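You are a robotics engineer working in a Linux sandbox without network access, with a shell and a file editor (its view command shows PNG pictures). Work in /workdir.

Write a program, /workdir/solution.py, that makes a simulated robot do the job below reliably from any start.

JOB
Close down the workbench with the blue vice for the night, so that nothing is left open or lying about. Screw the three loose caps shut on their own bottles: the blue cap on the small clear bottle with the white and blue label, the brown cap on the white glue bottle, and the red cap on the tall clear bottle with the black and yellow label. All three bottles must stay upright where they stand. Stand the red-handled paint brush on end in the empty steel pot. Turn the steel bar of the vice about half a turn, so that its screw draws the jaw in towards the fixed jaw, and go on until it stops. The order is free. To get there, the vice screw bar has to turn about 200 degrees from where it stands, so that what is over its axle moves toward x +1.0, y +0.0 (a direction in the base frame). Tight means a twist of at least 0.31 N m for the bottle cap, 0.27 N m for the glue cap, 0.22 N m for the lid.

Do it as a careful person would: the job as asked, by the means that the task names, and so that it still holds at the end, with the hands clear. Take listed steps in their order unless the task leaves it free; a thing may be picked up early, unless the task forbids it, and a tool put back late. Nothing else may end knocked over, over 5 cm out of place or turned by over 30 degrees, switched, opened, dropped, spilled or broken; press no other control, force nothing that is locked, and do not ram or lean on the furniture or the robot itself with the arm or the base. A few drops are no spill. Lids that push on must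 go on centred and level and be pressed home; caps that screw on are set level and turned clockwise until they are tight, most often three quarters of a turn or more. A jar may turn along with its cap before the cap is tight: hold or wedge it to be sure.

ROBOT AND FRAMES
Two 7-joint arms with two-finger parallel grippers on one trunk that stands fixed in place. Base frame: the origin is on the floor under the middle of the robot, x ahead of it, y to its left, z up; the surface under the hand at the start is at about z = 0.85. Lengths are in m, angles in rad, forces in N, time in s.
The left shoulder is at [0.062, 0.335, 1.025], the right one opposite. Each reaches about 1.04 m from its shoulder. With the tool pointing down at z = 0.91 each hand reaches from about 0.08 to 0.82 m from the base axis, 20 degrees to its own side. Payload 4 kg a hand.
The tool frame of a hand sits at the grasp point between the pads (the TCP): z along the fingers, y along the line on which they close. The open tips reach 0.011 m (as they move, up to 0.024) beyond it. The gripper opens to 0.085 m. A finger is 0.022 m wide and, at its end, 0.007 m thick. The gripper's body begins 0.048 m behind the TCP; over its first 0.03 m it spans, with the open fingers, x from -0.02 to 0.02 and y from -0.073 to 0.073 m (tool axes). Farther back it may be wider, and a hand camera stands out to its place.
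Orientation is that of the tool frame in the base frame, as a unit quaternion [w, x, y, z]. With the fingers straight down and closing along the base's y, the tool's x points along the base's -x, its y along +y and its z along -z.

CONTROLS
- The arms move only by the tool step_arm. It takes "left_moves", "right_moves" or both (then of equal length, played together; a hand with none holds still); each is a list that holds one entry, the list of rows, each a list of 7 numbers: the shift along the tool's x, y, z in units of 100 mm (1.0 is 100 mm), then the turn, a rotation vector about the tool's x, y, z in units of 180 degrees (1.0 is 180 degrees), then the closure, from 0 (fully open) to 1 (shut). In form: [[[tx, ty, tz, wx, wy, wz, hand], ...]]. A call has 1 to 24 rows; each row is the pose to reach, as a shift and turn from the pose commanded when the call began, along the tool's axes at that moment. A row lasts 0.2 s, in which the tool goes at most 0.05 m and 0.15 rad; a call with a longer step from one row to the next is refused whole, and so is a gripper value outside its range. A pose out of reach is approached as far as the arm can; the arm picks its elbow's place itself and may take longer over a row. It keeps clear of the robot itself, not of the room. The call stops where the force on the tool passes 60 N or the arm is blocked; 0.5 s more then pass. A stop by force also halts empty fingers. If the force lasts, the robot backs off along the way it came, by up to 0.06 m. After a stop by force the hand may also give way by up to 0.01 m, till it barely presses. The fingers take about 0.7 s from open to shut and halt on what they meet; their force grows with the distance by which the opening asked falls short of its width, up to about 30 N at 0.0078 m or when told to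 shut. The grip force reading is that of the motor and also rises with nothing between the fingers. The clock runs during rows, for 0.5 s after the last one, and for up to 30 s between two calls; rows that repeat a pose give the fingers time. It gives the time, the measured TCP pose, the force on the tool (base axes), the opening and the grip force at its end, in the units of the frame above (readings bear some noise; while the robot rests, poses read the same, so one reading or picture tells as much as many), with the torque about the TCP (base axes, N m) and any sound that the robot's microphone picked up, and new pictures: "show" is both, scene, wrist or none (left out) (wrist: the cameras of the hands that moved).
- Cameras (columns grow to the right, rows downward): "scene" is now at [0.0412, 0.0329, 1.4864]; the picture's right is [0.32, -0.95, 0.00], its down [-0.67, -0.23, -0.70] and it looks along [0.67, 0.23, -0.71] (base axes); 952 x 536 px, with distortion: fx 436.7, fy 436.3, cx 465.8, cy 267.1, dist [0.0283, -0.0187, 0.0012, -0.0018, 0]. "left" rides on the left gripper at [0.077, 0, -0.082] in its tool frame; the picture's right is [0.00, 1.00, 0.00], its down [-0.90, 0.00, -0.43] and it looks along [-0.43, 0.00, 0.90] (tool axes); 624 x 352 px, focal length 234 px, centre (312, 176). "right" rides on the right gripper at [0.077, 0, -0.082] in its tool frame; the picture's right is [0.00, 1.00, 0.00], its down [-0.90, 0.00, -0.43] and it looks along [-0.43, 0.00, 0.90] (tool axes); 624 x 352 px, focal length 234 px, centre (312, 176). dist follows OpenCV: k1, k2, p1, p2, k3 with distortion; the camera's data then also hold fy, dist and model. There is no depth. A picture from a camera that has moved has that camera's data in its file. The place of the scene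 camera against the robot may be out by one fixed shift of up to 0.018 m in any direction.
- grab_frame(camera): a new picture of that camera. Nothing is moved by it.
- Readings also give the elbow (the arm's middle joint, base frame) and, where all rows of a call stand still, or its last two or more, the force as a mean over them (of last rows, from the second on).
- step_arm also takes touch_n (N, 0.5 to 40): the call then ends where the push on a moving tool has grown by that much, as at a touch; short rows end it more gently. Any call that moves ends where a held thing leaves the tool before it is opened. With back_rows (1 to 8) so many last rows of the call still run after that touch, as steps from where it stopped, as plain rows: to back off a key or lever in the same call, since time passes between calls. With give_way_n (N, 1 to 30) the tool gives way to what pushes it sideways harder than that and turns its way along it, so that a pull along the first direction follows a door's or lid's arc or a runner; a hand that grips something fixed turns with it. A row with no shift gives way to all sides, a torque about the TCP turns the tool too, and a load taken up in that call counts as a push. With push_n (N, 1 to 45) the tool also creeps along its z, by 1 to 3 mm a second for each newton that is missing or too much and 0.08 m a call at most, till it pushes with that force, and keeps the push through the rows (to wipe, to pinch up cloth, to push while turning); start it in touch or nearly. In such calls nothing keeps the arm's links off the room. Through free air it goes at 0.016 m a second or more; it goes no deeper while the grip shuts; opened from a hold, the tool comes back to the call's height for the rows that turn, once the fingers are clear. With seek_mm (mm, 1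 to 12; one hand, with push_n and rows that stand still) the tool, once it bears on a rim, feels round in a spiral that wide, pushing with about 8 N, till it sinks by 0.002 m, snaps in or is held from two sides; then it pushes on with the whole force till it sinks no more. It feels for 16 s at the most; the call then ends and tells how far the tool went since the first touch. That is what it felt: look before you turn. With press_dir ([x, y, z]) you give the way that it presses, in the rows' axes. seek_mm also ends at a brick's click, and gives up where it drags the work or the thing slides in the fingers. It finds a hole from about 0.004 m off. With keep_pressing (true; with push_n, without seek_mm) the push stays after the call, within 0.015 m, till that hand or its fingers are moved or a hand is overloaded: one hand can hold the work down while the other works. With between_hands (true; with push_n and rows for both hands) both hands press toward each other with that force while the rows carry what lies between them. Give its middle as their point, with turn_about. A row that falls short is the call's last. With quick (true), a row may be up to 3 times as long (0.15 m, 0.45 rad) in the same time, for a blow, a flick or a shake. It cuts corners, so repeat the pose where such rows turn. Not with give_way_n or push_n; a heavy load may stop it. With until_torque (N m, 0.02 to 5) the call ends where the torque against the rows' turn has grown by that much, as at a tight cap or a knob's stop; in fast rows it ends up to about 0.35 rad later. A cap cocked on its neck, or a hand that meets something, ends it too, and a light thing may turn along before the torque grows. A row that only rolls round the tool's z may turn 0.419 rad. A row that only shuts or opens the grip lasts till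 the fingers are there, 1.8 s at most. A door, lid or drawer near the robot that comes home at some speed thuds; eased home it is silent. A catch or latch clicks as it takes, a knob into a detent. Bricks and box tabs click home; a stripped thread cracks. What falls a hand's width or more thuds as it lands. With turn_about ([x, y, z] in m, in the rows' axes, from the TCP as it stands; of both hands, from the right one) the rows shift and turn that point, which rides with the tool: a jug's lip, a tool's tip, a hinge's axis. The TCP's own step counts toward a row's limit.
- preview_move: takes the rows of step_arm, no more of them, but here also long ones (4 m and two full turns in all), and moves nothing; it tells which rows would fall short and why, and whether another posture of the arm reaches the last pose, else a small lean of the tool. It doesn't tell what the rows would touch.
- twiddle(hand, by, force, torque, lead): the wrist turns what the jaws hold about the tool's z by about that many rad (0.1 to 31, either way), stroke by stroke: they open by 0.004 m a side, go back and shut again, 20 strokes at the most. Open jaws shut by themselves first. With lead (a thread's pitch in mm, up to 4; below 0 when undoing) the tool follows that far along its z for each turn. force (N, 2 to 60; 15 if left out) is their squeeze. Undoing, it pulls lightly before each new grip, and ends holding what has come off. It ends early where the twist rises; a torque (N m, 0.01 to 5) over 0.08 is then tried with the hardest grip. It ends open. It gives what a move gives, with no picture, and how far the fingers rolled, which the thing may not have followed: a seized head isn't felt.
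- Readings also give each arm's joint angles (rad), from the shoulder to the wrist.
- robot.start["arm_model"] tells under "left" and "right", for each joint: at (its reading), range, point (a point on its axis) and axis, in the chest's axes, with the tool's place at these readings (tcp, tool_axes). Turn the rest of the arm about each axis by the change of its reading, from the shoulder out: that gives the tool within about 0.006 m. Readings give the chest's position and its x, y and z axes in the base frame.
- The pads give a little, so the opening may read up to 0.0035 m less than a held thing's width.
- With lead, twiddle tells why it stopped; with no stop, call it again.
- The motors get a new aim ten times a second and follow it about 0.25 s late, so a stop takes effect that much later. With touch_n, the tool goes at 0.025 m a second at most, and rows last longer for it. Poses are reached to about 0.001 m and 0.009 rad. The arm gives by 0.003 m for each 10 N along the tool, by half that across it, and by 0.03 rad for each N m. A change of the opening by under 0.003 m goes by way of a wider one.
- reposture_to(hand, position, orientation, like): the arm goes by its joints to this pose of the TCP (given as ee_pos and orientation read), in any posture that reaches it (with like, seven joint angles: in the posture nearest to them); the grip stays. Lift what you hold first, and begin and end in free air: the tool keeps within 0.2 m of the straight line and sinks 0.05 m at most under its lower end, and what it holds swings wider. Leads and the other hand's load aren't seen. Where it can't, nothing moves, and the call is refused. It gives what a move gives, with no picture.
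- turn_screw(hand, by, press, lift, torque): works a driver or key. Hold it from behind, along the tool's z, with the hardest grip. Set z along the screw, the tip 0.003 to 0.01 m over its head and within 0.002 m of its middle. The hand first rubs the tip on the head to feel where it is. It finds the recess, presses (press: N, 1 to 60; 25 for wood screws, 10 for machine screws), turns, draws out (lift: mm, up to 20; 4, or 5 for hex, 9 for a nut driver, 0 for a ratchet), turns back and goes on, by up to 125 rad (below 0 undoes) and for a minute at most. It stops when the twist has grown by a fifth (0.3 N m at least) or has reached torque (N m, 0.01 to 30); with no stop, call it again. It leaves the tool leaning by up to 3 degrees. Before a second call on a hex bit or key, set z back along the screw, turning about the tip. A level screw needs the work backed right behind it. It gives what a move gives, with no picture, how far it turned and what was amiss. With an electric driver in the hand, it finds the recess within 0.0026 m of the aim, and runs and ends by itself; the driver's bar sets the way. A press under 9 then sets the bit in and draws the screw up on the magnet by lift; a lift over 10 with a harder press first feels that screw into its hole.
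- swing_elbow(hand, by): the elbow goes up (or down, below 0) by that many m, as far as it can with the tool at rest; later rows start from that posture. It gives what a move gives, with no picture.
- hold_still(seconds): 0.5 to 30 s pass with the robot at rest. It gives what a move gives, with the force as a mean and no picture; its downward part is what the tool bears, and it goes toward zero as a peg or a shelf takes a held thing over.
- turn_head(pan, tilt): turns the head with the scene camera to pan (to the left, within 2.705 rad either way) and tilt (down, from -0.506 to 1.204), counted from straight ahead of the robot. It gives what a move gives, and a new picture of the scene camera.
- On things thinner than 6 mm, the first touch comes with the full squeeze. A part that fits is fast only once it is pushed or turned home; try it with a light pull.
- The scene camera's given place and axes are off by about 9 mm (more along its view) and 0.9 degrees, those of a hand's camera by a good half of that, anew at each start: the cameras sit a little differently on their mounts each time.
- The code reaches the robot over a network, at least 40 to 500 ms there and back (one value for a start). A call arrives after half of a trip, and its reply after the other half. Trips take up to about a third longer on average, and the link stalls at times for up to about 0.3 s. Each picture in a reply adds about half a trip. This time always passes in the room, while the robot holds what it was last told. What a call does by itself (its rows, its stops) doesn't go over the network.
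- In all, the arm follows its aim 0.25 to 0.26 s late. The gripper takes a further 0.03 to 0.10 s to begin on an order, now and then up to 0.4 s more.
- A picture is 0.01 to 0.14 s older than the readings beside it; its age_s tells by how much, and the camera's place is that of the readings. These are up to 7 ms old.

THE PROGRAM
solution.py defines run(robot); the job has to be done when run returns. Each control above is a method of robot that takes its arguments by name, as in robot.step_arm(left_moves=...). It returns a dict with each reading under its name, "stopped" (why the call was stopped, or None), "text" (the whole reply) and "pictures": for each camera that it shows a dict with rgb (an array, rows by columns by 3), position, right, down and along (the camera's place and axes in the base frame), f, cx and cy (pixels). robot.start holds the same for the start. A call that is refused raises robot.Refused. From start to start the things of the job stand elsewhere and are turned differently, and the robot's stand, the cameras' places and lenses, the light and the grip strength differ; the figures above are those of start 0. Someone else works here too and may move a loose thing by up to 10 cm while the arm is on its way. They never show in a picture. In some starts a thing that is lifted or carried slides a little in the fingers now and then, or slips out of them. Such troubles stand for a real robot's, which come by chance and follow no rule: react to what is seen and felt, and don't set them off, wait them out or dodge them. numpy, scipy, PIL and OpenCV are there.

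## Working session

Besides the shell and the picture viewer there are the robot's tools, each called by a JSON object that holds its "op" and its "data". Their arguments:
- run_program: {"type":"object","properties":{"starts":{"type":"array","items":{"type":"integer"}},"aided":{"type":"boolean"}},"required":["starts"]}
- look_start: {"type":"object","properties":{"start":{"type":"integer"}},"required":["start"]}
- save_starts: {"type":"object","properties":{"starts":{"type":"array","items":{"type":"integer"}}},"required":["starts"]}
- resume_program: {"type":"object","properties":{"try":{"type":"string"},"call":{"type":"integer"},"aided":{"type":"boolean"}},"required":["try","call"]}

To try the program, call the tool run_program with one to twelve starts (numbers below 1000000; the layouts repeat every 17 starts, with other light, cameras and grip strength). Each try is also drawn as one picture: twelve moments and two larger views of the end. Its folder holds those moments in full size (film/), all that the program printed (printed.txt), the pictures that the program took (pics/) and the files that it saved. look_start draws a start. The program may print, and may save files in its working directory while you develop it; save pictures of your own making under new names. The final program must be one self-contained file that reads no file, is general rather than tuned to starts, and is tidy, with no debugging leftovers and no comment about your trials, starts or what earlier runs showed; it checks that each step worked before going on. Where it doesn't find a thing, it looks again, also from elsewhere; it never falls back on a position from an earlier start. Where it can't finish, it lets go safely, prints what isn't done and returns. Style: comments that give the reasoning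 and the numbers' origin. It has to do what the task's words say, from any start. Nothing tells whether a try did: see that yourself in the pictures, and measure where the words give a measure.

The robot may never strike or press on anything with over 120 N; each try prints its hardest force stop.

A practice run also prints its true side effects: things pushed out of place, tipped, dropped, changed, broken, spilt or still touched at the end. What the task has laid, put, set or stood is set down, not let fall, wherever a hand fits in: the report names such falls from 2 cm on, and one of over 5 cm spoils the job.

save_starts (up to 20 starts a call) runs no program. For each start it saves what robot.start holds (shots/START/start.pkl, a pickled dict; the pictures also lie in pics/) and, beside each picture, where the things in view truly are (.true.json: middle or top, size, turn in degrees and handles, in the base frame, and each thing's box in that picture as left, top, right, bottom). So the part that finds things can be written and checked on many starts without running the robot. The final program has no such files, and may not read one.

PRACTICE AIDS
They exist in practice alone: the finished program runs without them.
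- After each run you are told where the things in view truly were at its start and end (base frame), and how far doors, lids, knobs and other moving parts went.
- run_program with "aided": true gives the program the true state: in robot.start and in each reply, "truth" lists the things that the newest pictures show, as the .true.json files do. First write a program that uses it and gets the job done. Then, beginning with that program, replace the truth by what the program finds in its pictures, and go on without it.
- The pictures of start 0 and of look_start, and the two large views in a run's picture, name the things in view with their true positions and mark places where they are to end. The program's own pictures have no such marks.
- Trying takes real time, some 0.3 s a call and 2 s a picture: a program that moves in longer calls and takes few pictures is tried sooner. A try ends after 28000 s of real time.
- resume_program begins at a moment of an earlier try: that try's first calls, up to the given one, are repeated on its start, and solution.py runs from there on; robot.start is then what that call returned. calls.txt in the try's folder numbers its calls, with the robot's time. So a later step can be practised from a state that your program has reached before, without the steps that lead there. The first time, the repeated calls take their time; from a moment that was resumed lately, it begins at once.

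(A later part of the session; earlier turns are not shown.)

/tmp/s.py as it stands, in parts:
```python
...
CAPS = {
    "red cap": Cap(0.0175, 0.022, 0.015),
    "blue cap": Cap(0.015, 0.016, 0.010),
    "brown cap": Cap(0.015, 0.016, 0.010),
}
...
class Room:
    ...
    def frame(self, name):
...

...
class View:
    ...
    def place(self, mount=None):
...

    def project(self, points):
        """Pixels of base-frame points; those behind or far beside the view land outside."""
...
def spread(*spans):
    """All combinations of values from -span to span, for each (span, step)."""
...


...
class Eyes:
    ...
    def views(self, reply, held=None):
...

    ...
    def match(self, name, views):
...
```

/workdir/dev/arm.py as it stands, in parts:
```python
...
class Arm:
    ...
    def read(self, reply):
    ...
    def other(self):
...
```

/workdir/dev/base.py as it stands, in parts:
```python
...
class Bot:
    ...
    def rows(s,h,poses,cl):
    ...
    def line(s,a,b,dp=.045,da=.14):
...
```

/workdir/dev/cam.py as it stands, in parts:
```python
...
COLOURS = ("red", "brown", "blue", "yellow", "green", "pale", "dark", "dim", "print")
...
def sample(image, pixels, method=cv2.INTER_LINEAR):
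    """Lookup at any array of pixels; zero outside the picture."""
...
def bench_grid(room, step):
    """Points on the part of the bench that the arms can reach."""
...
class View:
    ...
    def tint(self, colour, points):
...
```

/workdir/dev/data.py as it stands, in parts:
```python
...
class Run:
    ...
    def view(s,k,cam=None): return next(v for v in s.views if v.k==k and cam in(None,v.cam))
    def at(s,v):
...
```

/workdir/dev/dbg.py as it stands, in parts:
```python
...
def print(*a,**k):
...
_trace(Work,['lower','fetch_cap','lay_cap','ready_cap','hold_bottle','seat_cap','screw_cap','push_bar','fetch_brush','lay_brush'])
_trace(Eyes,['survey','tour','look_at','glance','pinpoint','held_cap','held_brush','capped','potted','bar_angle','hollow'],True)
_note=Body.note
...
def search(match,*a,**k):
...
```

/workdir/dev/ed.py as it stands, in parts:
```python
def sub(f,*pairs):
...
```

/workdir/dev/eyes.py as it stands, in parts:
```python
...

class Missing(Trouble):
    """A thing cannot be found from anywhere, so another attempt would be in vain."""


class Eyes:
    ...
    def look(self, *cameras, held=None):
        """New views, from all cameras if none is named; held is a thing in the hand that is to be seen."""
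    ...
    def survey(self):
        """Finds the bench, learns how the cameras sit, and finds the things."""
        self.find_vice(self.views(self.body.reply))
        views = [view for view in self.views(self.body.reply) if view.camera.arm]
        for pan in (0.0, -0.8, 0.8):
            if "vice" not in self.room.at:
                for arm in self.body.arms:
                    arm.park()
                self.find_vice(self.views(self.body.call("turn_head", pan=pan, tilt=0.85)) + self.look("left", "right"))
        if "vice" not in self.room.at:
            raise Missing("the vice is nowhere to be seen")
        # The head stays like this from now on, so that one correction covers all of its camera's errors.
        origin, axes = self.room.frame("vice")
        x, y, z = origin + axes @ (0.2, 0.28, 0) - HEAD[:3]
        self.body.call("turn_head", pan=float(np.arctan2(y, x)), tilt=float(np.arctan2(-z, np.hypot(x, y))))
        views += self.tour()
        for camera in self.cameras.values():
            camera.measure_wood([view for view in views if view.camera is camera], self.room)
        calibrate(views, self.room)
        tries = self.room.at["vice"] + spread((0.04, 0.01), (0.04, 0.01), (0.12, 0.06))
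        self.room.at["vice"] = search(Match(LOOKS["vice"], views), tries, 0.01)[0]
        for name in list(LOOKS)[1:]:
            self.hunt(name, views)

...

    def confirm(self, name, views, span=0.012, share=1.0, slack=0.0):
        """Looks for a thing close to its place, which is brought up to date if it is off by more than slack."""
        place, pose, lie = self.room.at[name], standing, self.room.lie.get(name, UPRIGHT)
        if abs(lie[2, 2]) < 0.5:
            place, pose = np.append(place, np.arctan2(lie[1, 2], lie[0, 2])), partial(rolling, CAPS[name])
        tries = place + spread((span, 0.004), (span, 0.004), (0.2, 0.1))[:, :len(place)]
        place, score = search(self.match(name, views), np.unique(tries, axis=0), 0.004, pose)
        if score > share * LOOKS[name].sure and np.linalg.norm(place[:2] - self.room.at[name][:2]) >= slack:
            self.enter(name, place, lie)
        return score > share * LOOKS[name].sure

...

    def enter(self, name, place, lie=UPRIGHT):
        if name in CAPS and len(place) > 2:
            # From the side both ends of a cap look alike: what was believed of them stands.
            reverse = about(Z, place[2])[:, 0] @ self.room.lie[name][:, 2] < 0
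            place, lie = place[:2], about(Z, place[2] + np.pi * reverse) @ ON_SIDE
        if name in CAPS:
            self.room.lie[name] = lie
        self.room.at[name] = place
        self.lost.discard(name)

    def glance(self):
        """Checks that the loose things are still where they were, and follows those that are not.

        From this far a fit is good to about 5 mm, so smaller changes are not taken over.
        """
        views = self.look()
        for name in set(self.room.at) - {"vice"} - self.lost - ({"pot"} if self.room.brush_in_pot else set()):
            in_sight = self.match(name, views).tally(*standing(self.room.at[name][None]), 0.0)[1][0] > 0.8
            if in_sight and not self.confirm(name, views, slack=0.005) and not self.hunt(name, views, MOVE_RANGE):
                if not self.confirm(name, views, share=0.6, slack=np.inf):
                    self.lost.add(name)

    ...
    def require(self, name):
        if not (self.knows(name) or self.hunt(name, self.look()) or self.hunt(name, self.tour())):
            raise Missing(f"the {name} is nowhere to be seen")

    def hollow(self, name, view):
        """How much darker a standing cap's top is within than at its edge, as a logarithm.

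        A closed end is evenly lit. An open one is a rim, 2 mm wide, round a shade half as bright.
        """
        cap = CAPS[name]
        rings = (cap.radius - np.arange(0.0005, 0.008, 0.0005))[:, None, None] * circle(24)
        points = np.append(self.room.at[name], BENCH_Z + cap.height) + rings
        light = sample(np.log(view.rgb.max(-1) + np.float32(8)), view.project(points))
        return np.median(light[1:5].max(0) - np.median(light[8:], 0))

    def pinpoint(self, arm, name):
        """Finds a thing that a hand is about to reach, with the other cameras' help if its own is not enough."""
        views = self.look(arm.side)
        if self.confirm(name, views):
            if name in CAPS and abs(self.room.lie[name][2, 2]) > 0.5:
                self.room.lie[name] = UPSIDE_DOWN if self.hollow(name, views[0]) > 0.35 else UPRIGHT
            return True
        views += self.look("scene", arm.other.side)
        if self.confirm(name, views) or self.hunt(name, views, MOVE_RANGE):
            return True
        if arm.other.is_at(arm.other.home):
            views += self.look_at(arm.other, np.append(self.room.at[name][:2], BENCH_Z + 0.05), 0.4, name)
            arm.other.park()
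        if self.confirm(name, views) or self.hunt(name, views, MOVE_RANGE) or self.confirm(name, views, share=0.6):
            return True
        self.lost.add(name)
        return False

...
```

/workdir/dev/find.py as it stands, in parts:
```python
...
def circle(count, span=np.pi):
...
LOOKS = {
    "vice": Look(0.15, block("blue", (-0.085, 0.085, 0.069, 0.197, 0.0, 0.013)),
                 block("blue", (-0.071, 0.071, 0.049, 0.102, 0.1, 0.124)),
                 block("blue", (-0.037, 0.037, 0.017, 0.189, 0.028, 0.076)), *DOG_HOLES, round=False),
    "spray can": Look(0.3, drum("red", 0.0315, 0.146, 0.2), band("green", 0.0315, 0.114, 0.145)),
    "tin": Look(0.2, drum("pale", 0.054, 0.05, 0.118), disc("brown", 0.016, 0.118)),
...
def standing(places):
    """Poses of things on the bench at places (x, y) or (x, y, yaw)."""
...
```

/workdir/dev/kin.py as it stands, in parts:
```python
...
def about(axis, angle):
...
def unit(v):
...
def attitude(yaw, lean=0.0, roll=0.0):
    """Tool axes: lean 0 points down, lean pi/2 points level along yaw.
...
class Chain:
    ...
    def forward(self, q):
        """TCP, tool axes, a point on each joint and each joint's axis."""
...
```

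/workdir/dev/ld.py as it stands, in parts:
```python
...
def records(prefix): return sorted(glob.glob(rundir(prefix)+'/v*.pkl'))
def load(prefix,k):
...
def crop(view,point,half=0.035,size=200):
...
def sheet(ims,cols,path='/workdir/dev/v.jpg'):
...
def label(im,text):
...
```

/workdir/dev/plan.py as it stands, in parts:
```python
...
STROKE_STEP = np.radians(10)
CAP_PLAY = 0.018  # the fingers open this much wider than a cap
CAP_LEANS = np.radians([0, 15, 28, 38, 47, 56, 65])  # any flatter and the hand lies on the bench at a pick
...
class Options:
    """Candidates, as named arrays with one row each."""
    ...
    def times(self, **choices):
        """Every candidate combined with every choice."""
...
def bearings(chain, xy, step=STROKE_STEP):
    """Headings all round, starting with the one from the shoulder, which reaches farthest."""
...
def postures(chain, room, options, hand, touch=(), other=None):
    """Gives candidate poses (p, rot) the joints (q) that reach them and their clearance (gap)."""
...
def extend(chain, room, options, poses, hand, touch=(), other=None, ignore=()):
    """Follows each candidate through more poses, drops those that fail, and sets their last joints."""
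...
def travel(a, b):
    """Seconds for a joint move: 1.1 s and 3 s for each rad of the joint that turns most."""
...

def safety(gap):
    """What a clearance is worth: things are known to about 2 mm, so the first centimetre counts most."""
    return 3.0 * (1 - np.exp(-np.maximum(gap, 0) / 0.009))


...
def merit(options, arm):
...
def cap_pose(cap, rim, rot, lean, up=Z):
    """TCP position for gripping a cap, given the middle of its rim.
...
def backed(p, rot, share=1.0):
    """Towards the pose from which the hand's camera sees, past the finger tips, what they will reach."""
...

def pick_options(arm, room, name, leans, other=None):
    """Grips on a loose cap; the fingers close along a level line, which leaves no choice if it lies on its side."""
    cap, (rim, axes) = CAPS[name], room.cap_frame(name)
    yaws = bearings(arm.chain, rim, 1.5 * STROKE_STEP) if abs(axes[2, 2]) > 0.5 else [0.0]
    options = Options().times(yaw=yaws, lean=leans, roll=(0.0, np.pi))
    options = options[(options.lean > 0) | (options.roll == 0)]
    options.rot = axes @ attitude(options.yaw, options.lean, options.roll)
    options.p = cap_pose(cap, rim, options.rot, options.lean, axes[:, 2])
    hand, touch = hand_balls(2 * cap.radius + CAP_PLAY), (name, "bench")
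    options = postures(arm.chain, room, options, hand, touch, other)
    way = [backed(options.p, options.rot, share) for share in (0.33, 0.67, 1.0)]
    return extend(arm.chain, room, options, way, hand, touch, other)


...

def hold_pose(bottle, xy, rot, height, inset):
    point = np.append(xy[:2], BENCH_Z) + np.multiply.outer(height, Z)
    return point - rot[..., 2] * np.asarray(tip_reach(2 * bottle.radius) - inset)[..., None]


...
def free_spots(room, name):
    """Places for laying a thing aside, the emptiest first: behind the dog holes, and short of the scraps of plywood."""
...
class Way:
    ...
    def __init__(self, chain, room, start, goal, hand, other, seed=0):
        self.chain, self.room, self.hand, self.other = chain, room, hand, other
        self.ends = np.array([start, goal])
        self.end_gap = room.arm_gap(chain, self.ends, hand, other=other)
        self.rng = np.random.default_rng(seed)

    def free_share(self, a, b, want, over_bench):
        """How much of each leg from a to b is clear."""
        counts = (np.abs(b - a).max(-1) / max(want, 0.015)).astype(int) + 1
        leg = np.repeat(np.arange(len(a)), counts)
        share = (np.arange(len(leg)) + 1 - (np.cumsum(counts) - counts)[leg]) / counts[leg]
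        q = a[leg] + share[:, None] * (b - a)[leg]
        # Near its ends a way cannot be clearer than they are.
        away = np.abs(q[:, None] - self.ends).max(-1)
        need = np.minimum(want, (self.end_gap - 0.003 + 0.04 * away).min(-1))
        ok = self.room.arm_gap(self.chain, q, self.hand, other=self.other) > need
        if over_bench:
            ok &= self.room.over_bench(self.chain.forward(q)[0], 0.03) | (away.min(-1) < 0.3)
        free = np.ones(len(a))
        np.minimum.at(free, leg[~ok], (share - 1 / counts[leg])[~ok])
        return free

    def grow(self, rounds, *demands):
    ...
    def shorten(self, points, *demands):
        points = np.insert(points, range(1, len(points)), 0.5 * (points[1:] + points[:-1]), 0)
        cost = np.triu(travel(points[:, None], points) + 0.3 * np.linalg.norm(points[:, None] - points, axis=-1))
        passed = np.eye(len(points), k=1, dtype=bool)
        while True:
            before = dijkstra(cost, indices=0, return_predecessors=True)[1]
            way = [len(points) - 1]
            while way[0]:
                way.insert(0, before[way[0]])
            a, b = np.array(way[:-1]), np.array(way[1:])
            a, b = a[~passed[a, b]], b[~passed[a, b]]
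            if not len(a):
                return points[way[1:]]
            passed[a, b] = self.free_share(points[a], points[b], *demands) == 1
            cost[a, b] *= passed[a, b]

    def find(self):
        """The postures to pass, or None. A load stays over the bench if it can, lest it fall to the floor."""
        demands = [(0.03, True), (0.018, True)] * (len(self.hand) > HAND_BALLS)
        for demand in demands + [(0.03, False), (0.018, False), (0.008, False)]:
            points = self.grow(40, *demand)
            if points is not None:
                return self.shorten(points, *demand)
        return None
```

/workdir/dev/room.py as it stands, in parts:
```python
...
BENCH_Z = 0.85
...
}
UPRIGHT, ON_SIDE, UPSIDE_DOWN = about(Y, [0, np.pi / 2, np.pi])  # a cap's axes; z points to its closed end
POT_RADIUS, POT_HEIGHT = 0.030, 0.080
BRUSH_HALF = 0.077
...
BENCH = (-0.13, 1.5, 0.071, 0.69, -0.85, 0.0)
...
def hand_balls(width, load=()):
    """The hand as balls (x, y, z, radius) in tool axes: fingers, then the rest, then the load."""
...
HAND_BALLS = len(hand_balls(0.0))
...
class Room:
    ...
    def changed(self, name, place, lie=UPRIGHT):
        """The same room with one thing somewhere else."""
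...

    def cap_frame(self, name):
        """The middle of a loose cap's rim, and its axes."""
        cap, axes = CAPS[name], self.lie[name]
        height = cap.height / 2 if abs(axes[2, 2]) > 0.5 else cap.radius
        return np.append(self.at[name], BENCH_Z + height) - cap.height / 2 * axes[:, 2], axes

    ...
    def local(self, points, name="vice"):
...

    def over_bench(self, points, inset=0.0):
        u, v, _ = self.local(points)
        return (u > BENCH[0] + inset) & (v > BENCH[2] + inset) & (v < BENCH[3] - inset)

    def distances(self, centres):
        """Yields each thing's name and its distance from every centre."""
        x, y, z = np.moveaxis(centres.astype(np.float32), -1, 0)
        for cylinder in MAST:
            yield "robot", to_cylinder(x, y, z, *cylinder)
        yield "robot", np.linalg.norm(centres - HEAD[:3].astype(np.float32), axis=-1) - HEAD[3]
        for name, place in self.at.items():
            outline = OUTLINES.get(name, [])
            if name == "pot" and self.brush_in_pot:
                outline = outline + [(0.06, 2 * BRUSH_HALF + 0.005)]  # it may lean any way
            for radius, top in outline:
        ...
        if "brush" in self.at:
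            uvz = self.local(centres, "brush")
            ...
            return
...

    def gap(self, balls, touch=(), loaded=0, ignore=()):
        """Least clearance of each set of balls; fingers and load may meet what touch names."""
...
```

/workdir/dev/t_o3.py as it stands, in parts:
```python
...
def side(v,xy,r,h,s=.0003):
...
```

```bash
cd /workdir/dev; cat > t_v4.py <<'E'
from ld import *
ims=[]
for run in ('017_start20','017_start23','017_start26','013_start19'):
    s=load(run,13); vs=s.views()
    if not ims: print([ (k,load(run,k).tag,list(load(run,k).rec['pictures'])) for k in range(16)])
    for k in range(2,14):
        s=load(run,k)
        if 'scene' in s.rec['pictures'] and k>8:
            v=[v for v in s.views() if v.camera.arm is None][0]; im=v.rgb.copy()
            o,A=s.room.frame('vice')
            for u in (0.6,0.76):
                px=v.project(o+np.array([[u,.07,0],[u,.69,0]])@A.T).astype(int); cv2.line(im,tuple(map(int,px[0])),tuple(map(int,px[1])),(0,255,0),1)
            ims.append(im[:430,130:830]); break
sheet(ims,2)
E
OMP_NUM_THREADS=1 python3 t_v4.py
```

```text
[(0, 'survey', ['scene', 'right', 'left']), (1, 'survey', ['scene', 'right', 'left']), (2, 'look_at', ['right']), (3, 'look_at', ['right']), (4, 'look_at', ['right']), (5, 'look_at', ['left']), (6, 'look_at', ['left']), (7, 'look_at', ['left']), (8, 'tour', ['left']), (9, 'tour', ['right']), (10, 'tour', ['scene']), (11, 'glance', ['left']), (12, 'glance', ['right']), (13, 'glance', ['scene']), (14, 'pinpoint red cap', ['right']), (15, 'pinpoint red cap', ['right'])]
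```

View /workdir/dev/v.jpg

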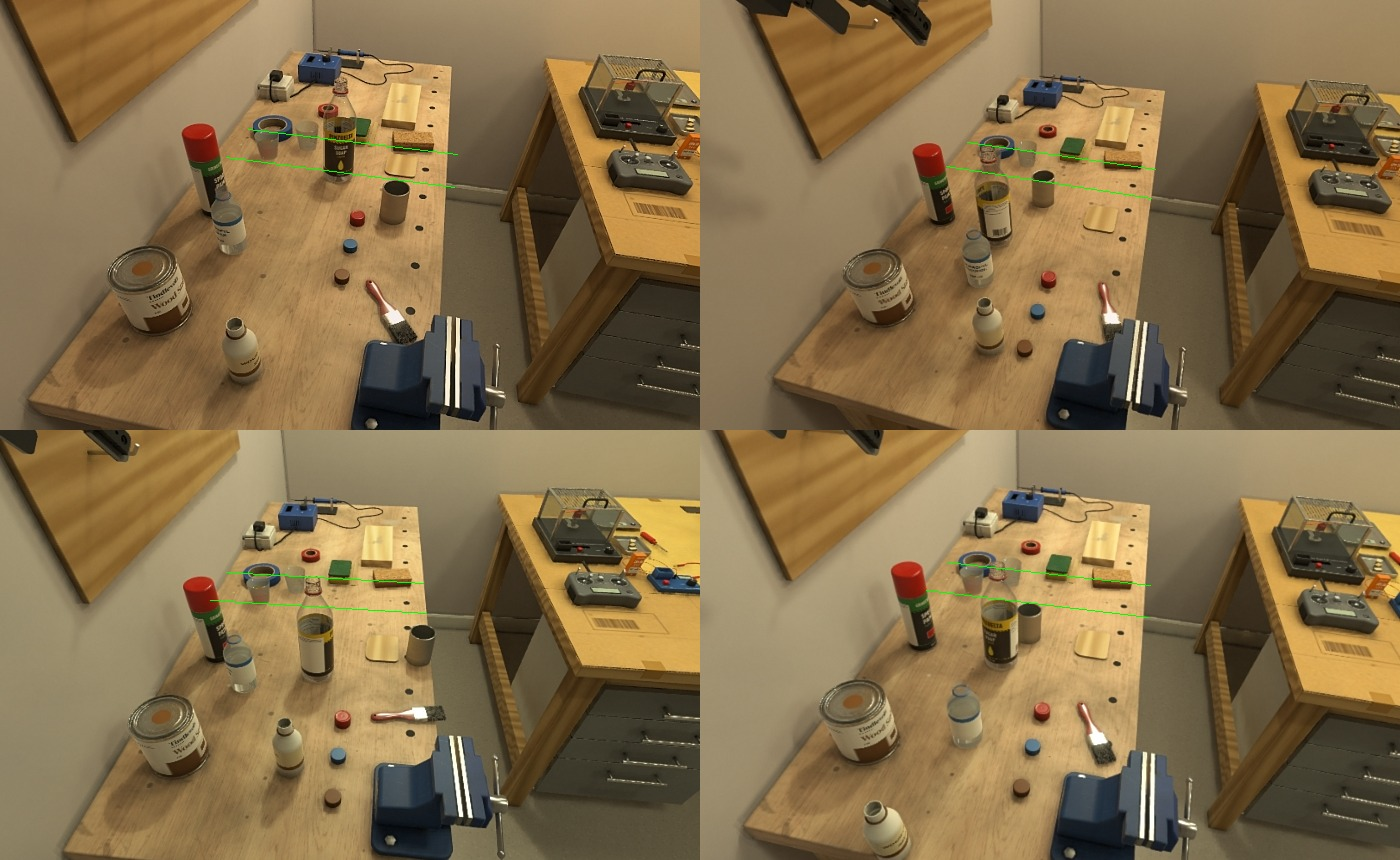

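```bash
cd /workdir/dev; cat > t_s2.py <<'E'
from ld import *
ims=[]
for run in ('017_start20','017_start23','017_start26','013_start19'):
    for k in range(14,len(records(run))):
        r=pickle.load(open(records(run)[k],'rb'))
        if not (r['tag'].startswith('pinpoint') and r['tag'].endswith('cap')): continue
        s=load(run,k); n=s.tag[9:]; t=s.truth.get(n)
        if not t or n not in s.room.at: continue
        vs=s.views(); v=vs[0]
        if v.camera.arm is None: continue
        c=np.array(t['centre']); m=s.eyes.match(n,vs)
        pts=c[:2]+spread((.008,.004),(.008,.004))
        a=search(m,pts,.004); tries=np.array([(x,y,w) for x,y in pts for w in np.arange(-np.pi,np.pi,np.pi/12)])
        b=search(m,tries,.004,partial(rolling,CAPS[n]))
        print(run[-2:],k,n[:3],'tilt',t.get('tilt'),f'stand {a[1]:.2f} roll {b[1]:.2f} d {np.linalg.norm(v.place()[0]-c):.2f} believed',s.room.lie[n][:,2].round(1))
        if 60<t.get('tilt',0)<120: ims.append(label(crop(v,c,.03,200),f'{run[-2:]} {k}'))
sheet(ims,7)
print(t)
E
OMP_NUM_THREADS=1 python3 t_s2.py | awk '{printf "%s\n",$0}' | cut -c1-200
```

```text
20 14 red tilt 0 stand 0.69 roll 0.47 d 0.20 believed [ 0.  0. -1.]
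20 15 red tilt 0 stand 0.73 roll 0.40 d 0.16 believed [ 0.  0. -1.]
20 16 red tilt 90 stand 0.63 roll 0.74 d 0.19 believed [0.9 0.5 0. ]
20 17 red tilt 90 stand 0.55 roll 0.71 d 0.15 believed [0.8 0.6 0. ]
20 21 blu tilt 0 stand 0.77 roll 0.45 d 0.21 believed [ 0.  0. -1.]
20 22 blu tilt 0 stand 0.79 roll 0.47 d 0.16 believed [ 0.  0. -1.]
20 23 blu tilt 90 stand 0.54 roll 0.77 d 0.20 believed [1. 0. 0.]
20 24 blu tilt 90 stand 0.54 roll 0.78 d 0.15 believed [ 1. -0.  0.]
20 70 blu tilt 180 stand 0.78 roll 0.59 d 0.19 believed [0. 0. 1.]
20 74 blu tilt 180 stand 0.77 roll 0.52 d 0.19 believed [ 0.  0. -1.]
20 75 blu tilt 180 stand 0.78 roll 0.47 d 0.14 believed [ 0.  0. -1.]
20 76 blu tilt 90 stand 0.74 roll 0.77 d 0.19 believed [0.5 0.9 0. ]
20 77 blu tilt 90 stand 0.59 roll 0.78 d 0.15 believed [0.5 0.8 0. ]
20 87 blu tilt 180 stand 0.78 roll 0.62 d 0.19 believed [0. 0. 1.]
20 91 blu tilt 180 stand 0.77 roll 0.56 d 0.21 believed [ 0.  0. -1.]
20 92 blu tilt 180 stand 0.79 roll 0.47 d 0.16 believed [ 0.  0. -1.]
20 93 blu tilt 90 stand 0.49 roll 0.60 d 0.20 believed [0. 1. 0.]
20 94 blu tilt 90 stand 0.45 roll 0.68 d 0.15 believed [-0.  1.  0.]
20 116 red tilt 180 stand 0.73 roll 0.58 d 0.20 believed [0. 0. 1.]
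20 120 red tilt 180 stand 0.74 roll 0.52 d 0.21 believed [ 0.  0. -1.]
20 121 red tilt 180 stand 0.74 roll 0.53 d 0.16 believed [ 0.  0. -1.]
23 14 red tilt 0 stand 0.76 roll 0.43 d 0.20 believed [ 0.  0. -1.]
23 15 red tilt 0 stand 0.76 roll 0.38 d 0.15 believed [ 0.  0. -1.]
23 16 red tilt 90 stand 0.58 roll 0.76 d 0.21 believed [0.9 0.5 0. ]
23 17 red tilt 90 stand 0.59 roll 0.78 d 0.16 believed [0.9 0.5 0. ]
23 21 blu tilt 0 stand 0.78 roll 0.54 d 0.20 believed [ 0.  0. -1.]
23 22 blu tilt 0 stand 0.79 roll 0.45 d 0.15 believed [ 0.  0. -1.]
23 32 bro tilt 0 stand 0.79 roll 0.56 d 0.19 believed [ 0.  0. -1.]
23 33 bro tilt 0 stand 0.58 roll 0.49 d 0.14 believed [ 0.  0. -1.]
23 34 bro tilt 90 stand 0.50 roll 0.57 d 0.20 believed [-0.5  0.9  0. ]
23 35 bro tilt 90 stand 0.31 roll 0.51 d 0.16 believed [-0.5  0.8  0. ]
23 39 bro tilt 180 stand 0.51 roll 0.50 d 0.20 believed [0. 0. 1.]
23 43 bro tilt 180 stand 0.78 roll 0.58 d 0.20 believed [ 0.  0. -1.]
23 44 bro tilt 180 stand 0.78 roll 0.50 d 0.15 believed [ 0.  0. -1.]
23 45 bro tilt 90 stand 0.43 roll 0.64 d 0.21 believed [0.5 0.9 0. ]
23 46 bro tilt 90 stand 0.41 roll 0.66 d 0.16 believed [0.5 0.9 0. ]
23 81 red tilt 180 stand 0.70 roll 0.44 d 0.21 believed [0. 0. 1.]
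23 85 red tilt 180 stand 0.72 roll 0.52 d 0.20 believed [ 0.  0. -1.]
23 86 red tilt 180 stand 0.71 roll 0.46 d 0.15 believed [ 0.  0. -1.]
23 87 red tilt 90 stand 0.50 roll 0.74 d 0.21 believed [-0.5  0.9  0. ]
23 88 red tilt 90 stand 0.51 roll 0.77 d 0.15 believed [-0.5  0.9  0. ]
23 122 blu tilt 90 stand 0.40 roll 0.77 d 0.20 believed [0. 0. 1.]
23 123 blu tilt 90 stand 0.41 roll 0.80 d 0.15 believed [0. 0. 1.]
23 127 blu tilt 90 stand 0.35 roll 0.77 d 0.19 believed [0. 0. 1.]
23 131 blu tilt 90 stand 0.35 roll 0.76 d 0.19 believed [0. 0. 1.]
23 132 blu tilt 90 stand 0.30 roll 0.79 d 0.14 believed [0. 0. 1.]
23 134 blu tilt 90 stand 0.00 roll 0.00 d 1.01 believed [0. 0. 1.]
26 14 red tilt 0 stand 0.75 roll 0.51 d 0.21 believed [ 0.  0. -1.]
26 15 red tilt 0 stand 0.77 roll 0.44 d 0.16 believed [ 0.  0. -1.]
26 16 red tilt 90 stand 0.63 roll 0.77 d 0.20 believed [0.9 0.5 0. ]
26 17 red tilt 90 stand 0.52 roll 0.74 d 0.16 believed [0.8 0.5 0. ]
26 21 blu tilt 0 stand 0.78 roll 0.67 d 0.20 believed [ 0.  0. -1.]
26 22 blu tilt 0 stand 0.79 roll 0.52 d 0.16 believed [ 0.  0. -1.]
26 23 blu tilt 90 stand 0.74 roll 0.74 d 0.21 believed [0. 1. 0.]
26 24 blu tilt 90 stand 0.58 roll 0.78 d 0.16 believed [0.1 1.  0. ]
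26 28 bro tilt 0 stand 0.47 roll 0.36 d 0.19 believed [ 0.  0. -1.]
26 29 bro tilt 0 stand 0.46 roll 0.40 d 0.15 believed [ 0.  0. -1.]
26 30 bro tilt 90 stand 0.42 roll 0.58 d 0.21 believed [0. 1. 0.]
26 34 bro tilt 90 stand 0.41 roll 0.58 d 0.21 believed [-0.  1.  0.]
26 35 bro tilt 90 stand 0.09 roll 0.44 d 0.16 believed [-0.  1.  0.]
26 45 bro tilt 90 stand 0.51 roll 0.75 d 0.20 believed [-0. -1.  0.]
26 46 bro tilt 90 stand 0.40 roll 0.66 d 0.15 believed [ 0. -1.  0.]
26 57 blu tilt 180 stand 0.77 roll 0.60 d 0.21 believed [0. 0. 1.]
26 61 blu tilt 180 stand 0.77 roll 0.58 d 0.21 believed [ 0.  0. -1.]
26 62 blu tilt 180 stand 0.79 roll 0.54 d 0.16 believed [ 0.  0. -1.]
26 63 blu tilt 90 stand 0.76 roll 0.76 d 0.20 believed [0. 1. 0.]
26 64 blu tilt 90 stand 0.59 roll 0.79 d 0.16 believed [-0.  1.  0.]
26 65 blu tilt 0 stand 0.77 roll 0.59 d 0.21 believed [0. 0. 1.]
26 66 blu tilt 0 stand 0.79 roll 0.61 d 0.16 believed [0. 0. 1.]
26 77 red tilt 180 stand 0.72 roll 0.43 d 0.21 believed [0. 0. 1.]
26 81 red tilt 180 stand 0.72 roll 0.52 d 0.21 believed [ 0.  0. -1.]
26 82 red tilt 180 stand 0.73 roll 0.47 d 0.16 believed [ 0.  0. -1.]
26 83 red tilt 90 stand 0.67 roll 0.76 d 0.20 believed [0.5 0.9 0. ]
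26 84 red tilt 90 stand 0.57 roll 0.76 d 0.16 believed [0.5 0.9 0. ]
19 14 bro tilt 0 stand 0.66 roll 0.64 d 0.19 believed [0. 0. 1.]
19 15 bro tilt 0 stand 0.59 roll 0.51 d 0.14 believed [0. 0. 1.]
19 26 blu tilt 0 stand 0.75 roll 0.64 d 0.20 believed [0. 0. 1.]
19 27 blu tilt 0 stand 0.78 roll 0.66 d 0.14 believed [0. 0. 1.]
19 37 blu tilt 180 stand 0.79 roll 0.61 d 0.20 believed [0. 0. 1.]
19 38 blu tilt 180 stand 0.80 roll 0.65 d 0.15 believed [0. 0. 1.]
19 46 blu tilt 180 stand 0.79 roll 0.59 d 0.20 believed [0. 0. 1.]
19 47 blu tilt 180 stand 0.80 roll 0.66 d 0.15 believed [0. 0. 1.]
19 55 blu tilt 180 stand 0.79 roll 0.72 d 0.19 believed [0. 0. 1.]
19 56 blu tilt 180 stand 0.80 roll 0.67 d 0.14 believed [0. 0. 1.]
19 64 blu tilt 180 stand 0.79 roll 0.59 d 0.20 believed [0. 0. 1.]
19 65 blu tilt 180 stand 0.80 roll 0.65 d 0.15 believed [0. 0. 1.]
19 73 blu tilt 180 stand 0.79 roll 0.60 d 0.19 believed [0. 0. 1.]
19 74 blu tilt 180 stand 0.80 roll 0.65 d 0.14 believed [0. 0. 1.]
19 82 blu tilt 180 stand 0.79 roll 0.71 d 0.19 believed [0. 0. 1.]
19 83 blu tilt 180 stand 0.80 roll 0.66 d 0.15 believed [0. 0. 1.]
19 91 blu tilt 180 stand 0.77 roll 0.45 d 0.20 believed [0. 0. 1.]
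19 92 blu tilt 180 stand 0.79 roll 0.44 d 0.15 believed [0. 0. 1.]
19 146 blu tilt 180 stand 0.79 roll 0.47 d 0.20 believed [0. 0. 1.]
19 147 blu tilt 180 stand 0.80 roll 0.55 d 0.15 believed [0. 0. 1.]
19 182 blu tilt 180 stand 0.79 roll 0.46 d 0.20 believed [0. 0. 1.]
19 183 blu tilt 180 stand 0.79 roll 0.56 d 0.15 believed [0. 0. 1.]
19 191 blu tilt 180 stand 0.79 roll 0.61 d 0.20 believed [0. 0. 1.]
19 192 blu tilt 180 stand 0.80 roll 0.67 d 0.15 believed [0. 0. 1.]
19 200 blu tilt 180 stand 0.79 roll 0.59 d 0.20 believed [0. 0. 1.]
19 201 blu tilt 180 stand 0.80 roll 0.66 d 0.14 believed [0. 0. 1.]
{'name': 'bottle cap', 'centre': [0.42, 0.15, 0.858], 'size': [0.03, 0.03, 0.016], 'yaw': -97.0, 'tilt': 180, 'foot_top_z': [0.85, 0.866]}
```

View /workdir/dev/v.jpg

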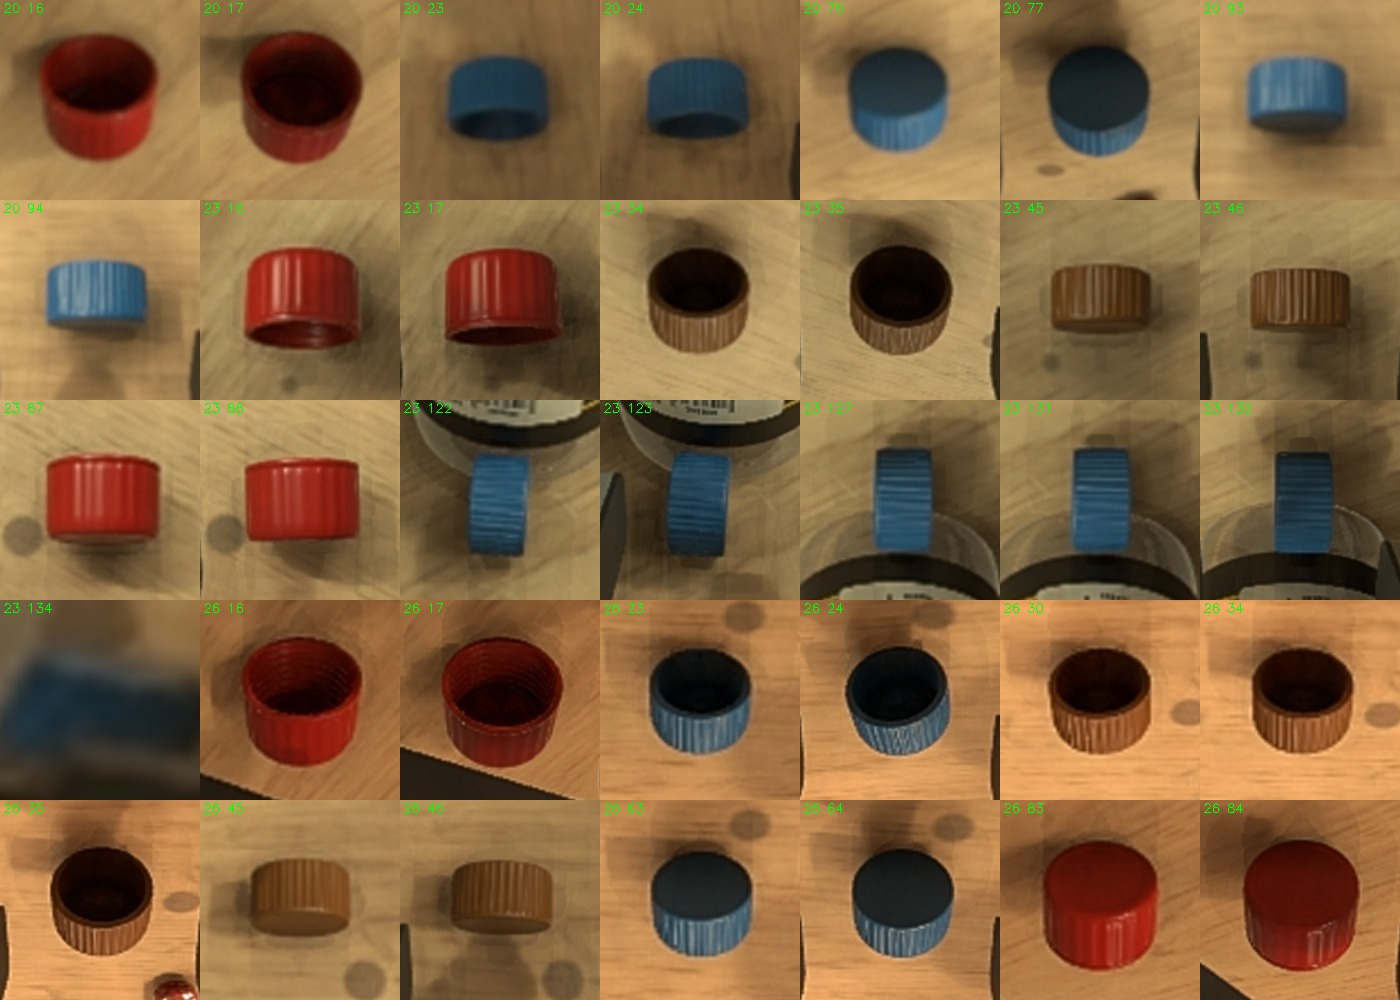

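```bash
cd /workdir/dev; cat ed.py; cat > /tmp/e.py <<'E'
from ed import sub
sub('room.py',
('''            if name == "pot" and self.brush_in_pot:
''','''            if name in CAPS and not self.stands(name):
                outline = [(np.hypot(CAPS[name].radius, CAPS[name].height / 2), 2 * CAPS[name].radius)]
            if name == "pot" and self.brush_in_pot:
'''),
('''    def cap_frame(self, name):
        """The middle of a loose cap's rim, and its axes."""
        cap, axes = CAPS[name], self.lie[name]
        height = cap.height / 2 if abs(axes[2, 2]) > 0.5 else cap.radius
''','''    def stands(self, name):
        return abs(self.lie.get(name, UPRIGHT)[2, 2]) > 0.5

    def cap_frame(self, name, plain=False):
        """The middle of a loose cap's rim, and its axes; with plain, those of an upright cap in its place."""
        cap, axes = CAPS[name], UPRIGHT if plain else self.lie[name]
        height = cap.height / 2 if plain or self.stands(name) else cap.radius
'''),
('''    def over_bench(self, points, inset=0.0):
        u, v, _ = self.local(points)
        return (u > BENCH[0] + inset) & (v > BENCH[2] + inset) & (v < BENCH[3] - inset)
''','''    def inland(self, points):
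        """How far points are from the bench's open edges; below zero they are over the floor."""
        u, v, _ = self.local(points)
        return np.minimum(u - BENCH[0], v - BENCH[2])
'''))
s=open('plan.py').read()
a=s.index('def pick_options'); b=s.index('def hold_pose')
s=s[:a]+'''def pick_options(arm, room, name, leans, other=None, plain=False):
    """Grips on a loose cap; the fingers close along a level line, which leaves no choice if it lies on its side.

    A plain grip takes no notice of how the cap lies. That gets it out of a tight place, but no further.
    """
    cap, (rim, axes) = CAPS[name], room.cap_frame(name, plain)
    yaws = bearings(arm.chain, rim, 1.5 * STROKE_STEP) if plain or room.stands(name) else [0.0]
    options = Options().times(yaw=yaws, lean=leans, roll=(0.0, np.pi), plain=[plain])
    options = options[(options.lean > 0) | (options.roll == 0)]
    options.rot = axes @ attitude(options.yaw, options.lean, options.roll)
    options.p = cap_pose(cap, rim, options.rot, options.lean, axes[:, 2])
    hand, touch = hand_balls(2 * cap.radius + CAP_PLAY), (name, "bench")
    options = postures(arm.chain, room, options, hand, touch, other)
    way = [backed(options.p, options.rot, share) for share in (0.33, 0.67, 1.0)]
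    return extend(arm.chain, room, options, way, hand, touch, other)


def plan_lay(arm, room, name, pick, onward=None):
    """A free spot and a pose for laying down a cap that was taken with pick.

    A cap that is held from its open end can only be laid on its side. One that is not upright must be fit
    for a quarter turn where it is laid, an upright one for the grip that the plan onward wants, if there is one.
    """
    def grips(arm, room, like, plain=False):
        options = pick_options(arm, room, name, [like.lean], arm.other.parked, plain)
        options = options[(options.roll == like.roll) & (options.gap > 0.01)]
        return options[np.argsort(exposure(arm.chain, room, pick.end, options.end) - merit(options, arm))]

    lies = [UPRIGHT] if pick.lean < np.pi / 2 else about(Z, np.arange(12) * np.pi / 6) @ ON_SIDE
    for spot, lie in product(free_spots(room, name)[:25], lies):
        lays = grips(arm, room.changed(name, spot, lie), pick, pick.plain)
        for k in np.sort(np.unique(lays.yaw, return_index=True)[1])[:8 if pick.plain else 1]:
            laid = about(Z, lays.yaw[k] - pick.yaw) @ room.lie[name] if pick.plain else lie
            after = room.changed(name, spot, laid)
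            if laid[2, 2] < 0.5:
                fit = plan_move([arm, arm.other], after, name)
            else:
                fit = not onward or len(grips(onward.turner, after, onward.turn))
            if fit:
                return Plan(place=spot, lie=laid, pose=lays[k])
    return None


def plan_move(arms, room, name, onward=None, plain=False):
    """The easiest grip with which a cap can be laid down elsewhere, a quarter turn nearer to upright if it is not.

    The hand does that turn by picking with about 45 degrees of lean, and laying with as much the other way.
    """
    best = 0.0 if plain else max(np.arccos(room.lie[name][2, 2]) - np.pi / 4, 0.0)
    leans, found, failed = np.pi - CAP_LEANS[2:] if best > np.pi / 2 else CAP_LEANS, [], set()
    for arm in arms:
        picks = pick_options(arm, room, name, leans, arm.other.parked, plain)
        found += [(worth, arm, picks[k]) for k, worth in enumerate(merit(picks, arm) - np.abs(picks.lean - best))]
    for _, arm, pick in sorted(found, key=lambda entry: -entry[0]):
        if (arm, pick.lean, pick.roll) not in failed and plan_lay(arm, room, name, pick, onward):
            return Plan(arm=arm, pick=pick)
        failed.add((arm, pick.lean, pick.roll))
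    return None


'''+s[b:]
open('plan.py','w').write(s)
sub('plan.py',
('''def safety(gap):''','''def exposure(chain, room, a, b):
    """What speaks against carrying a load from a to b: a long way, a high one, and one near the bench's edge.

    What falls may bounce about as far as it was high. A way of 0.3 m, 0.2 m up and well inland, counts 0.5.
    """
    p = chain.forward(a[..., None, :] + np.linspace(0, 1, 9)[:, None] * (b - a)[..., None, :])[0]
    height = np.maximum(p[..., 1:, 2] - BENCH_Z, 0.02)
    risk = height * (1 + 3 * np.clip(1 - room.inland(p[..., 1:, :]) / height, 0, 1))
    return 8 * (np.linalg.norm(np.diff(p, axis=-2), axis=-1) * risk).sum(-1)


def safety(gap):'''),
('''            ok &= self.room.over_bench(self.chain.forward(q)[0], 0.03) | (away.min(-1) < 0.3)''',
 '''            ok &= (self.room.inland(self.chain.forward(q)[0]) > 0.03) | (away.min(-1) < 0.3)'''),
('''        cost = np.triu(travel(points[:, None], points) + 0.3 * np.linalg.norm(points[:, None] - points, axis=-1))
        passed = np.eye(len(points), k=1, dtype=bool)
''','''        cost = travel(points[:, None], points) + 0.3 * np.linalg.norm(points[:, None] - points, axis=-1)
        cost = np.triu(cost + (8 * exposure(self.chain, self.room, points[:, None], points) if self.loaded else 0))
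        passed = np.eye(len(points), k=1, dtype=bool)
'''),
('''            if not len(a):
                return points[way[1:]]
''','''            if not len(a):
                return cost[way[:-1], way[1:]].sum(), points[way[1:]]
'''),
('''        self.rng = np.random.default_rng(seed)
''','''        self.rng, self.loaded = np.random.default_rng(seed), len(hand) > HAND_BALLS
'''),
('''        """The postures to pass, or None. A load stays over the bench if it can, lest it fall to the floor."""
        demands = [(0.03, True), (0.018, True)] * (len(self.hand) > HAND_BALLS)
        for demand in demands + [(0.03, False), (0.018, False), (0.008, False)]:
            points = self.grow(40, *demand)
            if points is not None:
                return self.shorten(points, *demand)
        return None''','''        """The postures to pass, or None. A load stays over the bench if it can, and gets the best of several ways."""
        ways, demands = [], [(0.03, True), (0.018, True)] * 2 * self.loaded
        for k, demand in enumerate(demands + [(0.03, False), (0.018, False), (0.008, False)]):
            if ways and (k >= len(demands) or len(ways[0][1]) == 1):
                break
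            points = self.grow(40, *demand)
            ways += [] if points is None else [self.shorten(points, *demand)]
        return min(ways, key=lambda way: way[0])[1] if ways else None'''))
sub('eyes.py',
('''class Missing(Trouble):
    """A thing cannot be found from anywhere, so another attempt would be in vain."""
''','''class Hopeless(Trouble):
    """A thing cannot be found or reached from anywhere, so another attempt would be in vain for now."""
'''),
('raise Missing("the vice','raise Hopeless("the vice'),('raise Missing(f"the {name}','raise Hopeless(f"the {name}'))
s=open('eyes.py').read()
a=s.index('    def confirm'); b=s.index('    def enter')
s=s[:a]+'''    def fit(self, name, views, points, step, yaws):
        """The best place for a thing near some points, and its score. Long things are tried at these headings."""
        match, found = self.match(name, views), []
        if name not in ("brush", "vice"):
            found.append(search(match, points, step))
        if name in ("brush", "vice", *CAPS):
            # Only where their colour shows most, to save time.
            colour, low = COLOURS[int(match.look.rows[0, 13])], standing(points)[0] + 0.01 * Z
            points = points[np.argsort(-sum(view.tint(colour, low) for view in views))[:500]]
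            tries = np.array([(*point, yaw) for point, yaw in product(points, yaws)])
            found.append(search(match, tries, step, partial(rolling, CAPS[name]) if name in CAPS else standing))
        # From one side a cap may look the same standing and lying: what is believed of it has a start.
        start = 0.08 * (name not in self.lost and name in self.room.at)
        return max(found, key=lambda fit: fit[1] + (len(fit[0]) == 2) * (0.03 + start * (2 * self.room.stands(name) - 1)))

    def confirm(self, name, views, span=0.012, share=1.0, slack=0.0):
        """Looks for a thing close to its place, which is brought up to date if it is off by more than slack."""
        known = self.room.at[name]
        yaws = np.arange(12) * np.pi / 12 if name in CAPS else known[2:].sum() + spread((0.2, 0.1))[:, 0]
        place, score = self.fit(name, views, known[:2] + spread((span, 0.004), (span, 0.004)), 0.004, yaws)
        if score > share * LOOKS[name].sure and np.linalg.norm(place[:2] - known[:2]) >= slack:
            self.enter(name, place)
        return score > share * LOOKS[name].sure

    def hunt(self, name, views, within=np.inf):
        """Looks for a thing all over the bench, or within a distance of its last place."""
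        points = bench_grid(self.room, 0.006).reshape(-1, 3)
        if within < np.inf:
            points = points[np.linalg.norm(points[:, :2] - self.room.at[name][:2], axis=1) < within]
        if name in CAPS:  # farther along no hand reaches down to one, and rolls of tape look like it
            points = points[self.room.local(points)[0] < 0.66]
        # Not inside another thing: the brown dot on the tin's lid, for one, would pass for a cap.
        low = np.column_stack([points + 0.008 * Z, np.full(len(points), 0.004)])[:, None]
        points = points[self.room.gap(low, ignore=(name, "bench", "clutter", *self.lost)) > 0]
        place, score = self.fit(name, views, points[:, :2], 0.006, np.arange(40) * np.pi / 20)
        if score > LOOKS[name].sure:
            self.enter(name, place)
        return score > LOOKS[name].sure

'''+s[b:]
a=s.index('    def enter'); b=s.index('    def glance')
s=s[:a]+'''    def enter(self, name, place, lie=None):
        """Notes a thing's place. A cap's two ends have the same outline, so what was believed of them stands."""
        if name in CAPS and lie is None:
            lie = about(Z, place[2]) @ ON_SIDE if len(place) > 2 else UPRIGHT
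            lie = lie @ END_OVER_END if lie[:, 2] @ self.room.lie[name][:, 2] < -0.01 else lie
        if name in CAPS:
            place, self.room.lie[name] = place[:2], lie
        self.room.at[name] = place
        self.lost.discard(name)

'''+s[b:]
a=s.index('    def hollow'); b=s.index('        views += self.look("scene", arm.other.side)')
s=s[:a]+'''    def tell_ends(self, name, view):
        """Sees whether the end of a cap that faces a camera close by is its open one.

        A closed end is evenly lit. An open one is a rim, 2 mm wide, round a shade half as bright.
        """
        cap, (rim, axes) = CAPS[name], self.room.cap_frame(name)
        facing = unit(view.place()[0] - rim) @ axes[:, 2]
        rings = (cap.radius - np.arange(0.0005, 0.008, 0.0005))[:, None, None] * circle(24)
        points = rim + (rings + cap.height * (facing > 0) * Z) @ axes.T
        light = sample(np.log(view.rgb.max(-1) + np.float32(8)), view.project(points))
        hollow = np.median(light[1:5].max(0) - np.median(light[8:], 0))
        if abs(facing) > 0.5 and (hollow > 0.3) == (facing > 0):
            self.room.lie[name] = axes @ END_OVER_END
        return hollow, facing

    def pinpoint(self, arm, name):
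        """Finds a thing that a hand is about to reach, with the other cameras' help if its own is not enough."""
        views = self.look(arm.side)
        if self.confirm(name, views):
            if name in CAPS:
                self.tell_ends(name, views[0])
            return True
'''+s[b:]
open('eyes.py','w').write(s)
sub('room.py',('''UPRIGHT, ON_SIDE, UPSIDE_DOWN = about(Y, [0, np.pi / 2, np.pi])  # a cap's axes; z points to its closed end
''','''UPRIGHT, ON_SIDE = about(Y, [0, np.pi / 2])  # a cap's axes; z points to its closed end
END_OVER_END = about(X, np.pi)
'''))
sub('dbg.py',("'hollow'","'tell_ends'"))
E
python3 /tmp/e.py; grep -n "over_bench\|UPSIDE_DOWN\|Missing" kin.py room.py plan.py arm.py cam.py find.py eyes.py jobs.py
```

```text
def sub(f,*pairs):
    s=open(f).read()
    for a,b in pairs:
        assert s.count(a)==1,(f,a,s.count(a))
        s=s.replace(a,b)
    open(f,'w').write(s)
room.py:25:UPRIGHT, ON_SIDE, UPSIDE_DOWN = about(Y, [0, np.pi / 2, np.pi])  # a cap's axes; z points to its closed end
room.py:152:    def over_bench(self, points, inset=0.0):
plan.py:424:    def free_share(self, a, b, want, over_bench):
plan.py:434:        if over_bench:
plan.py:435:            ok &= self.room.over_bench(self.chain.forward(q)[0], 0.03) | (away.min(-1) < 0.3)
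eyes.py:15:class Missing(Trouble):
eyes.py:90:            raise Missing("the vice is nowhere to be seen")
eyes.py:168:            raise Missing(f"the {name} is nowhere to be seen")
eyes.py:186:                self.room.lie[name] = UPSIDE_DOWN if self.hollow(name, views[0]) > 0.35 else UPRIGHT
jobs.py:347:            if room.gap(lying, ignore=("brush", "bench")) < 0.015 or not room.over_bench(lying[:, :3], 0.03).all():
jobs.py:419:                if isinstance(trouble, Missing):Traceback (most recent call last):
  File "/tmp/e.py", line 1, in <module>
    from ed import sub
ModuleNotFoundError: No module named 'ed'
```

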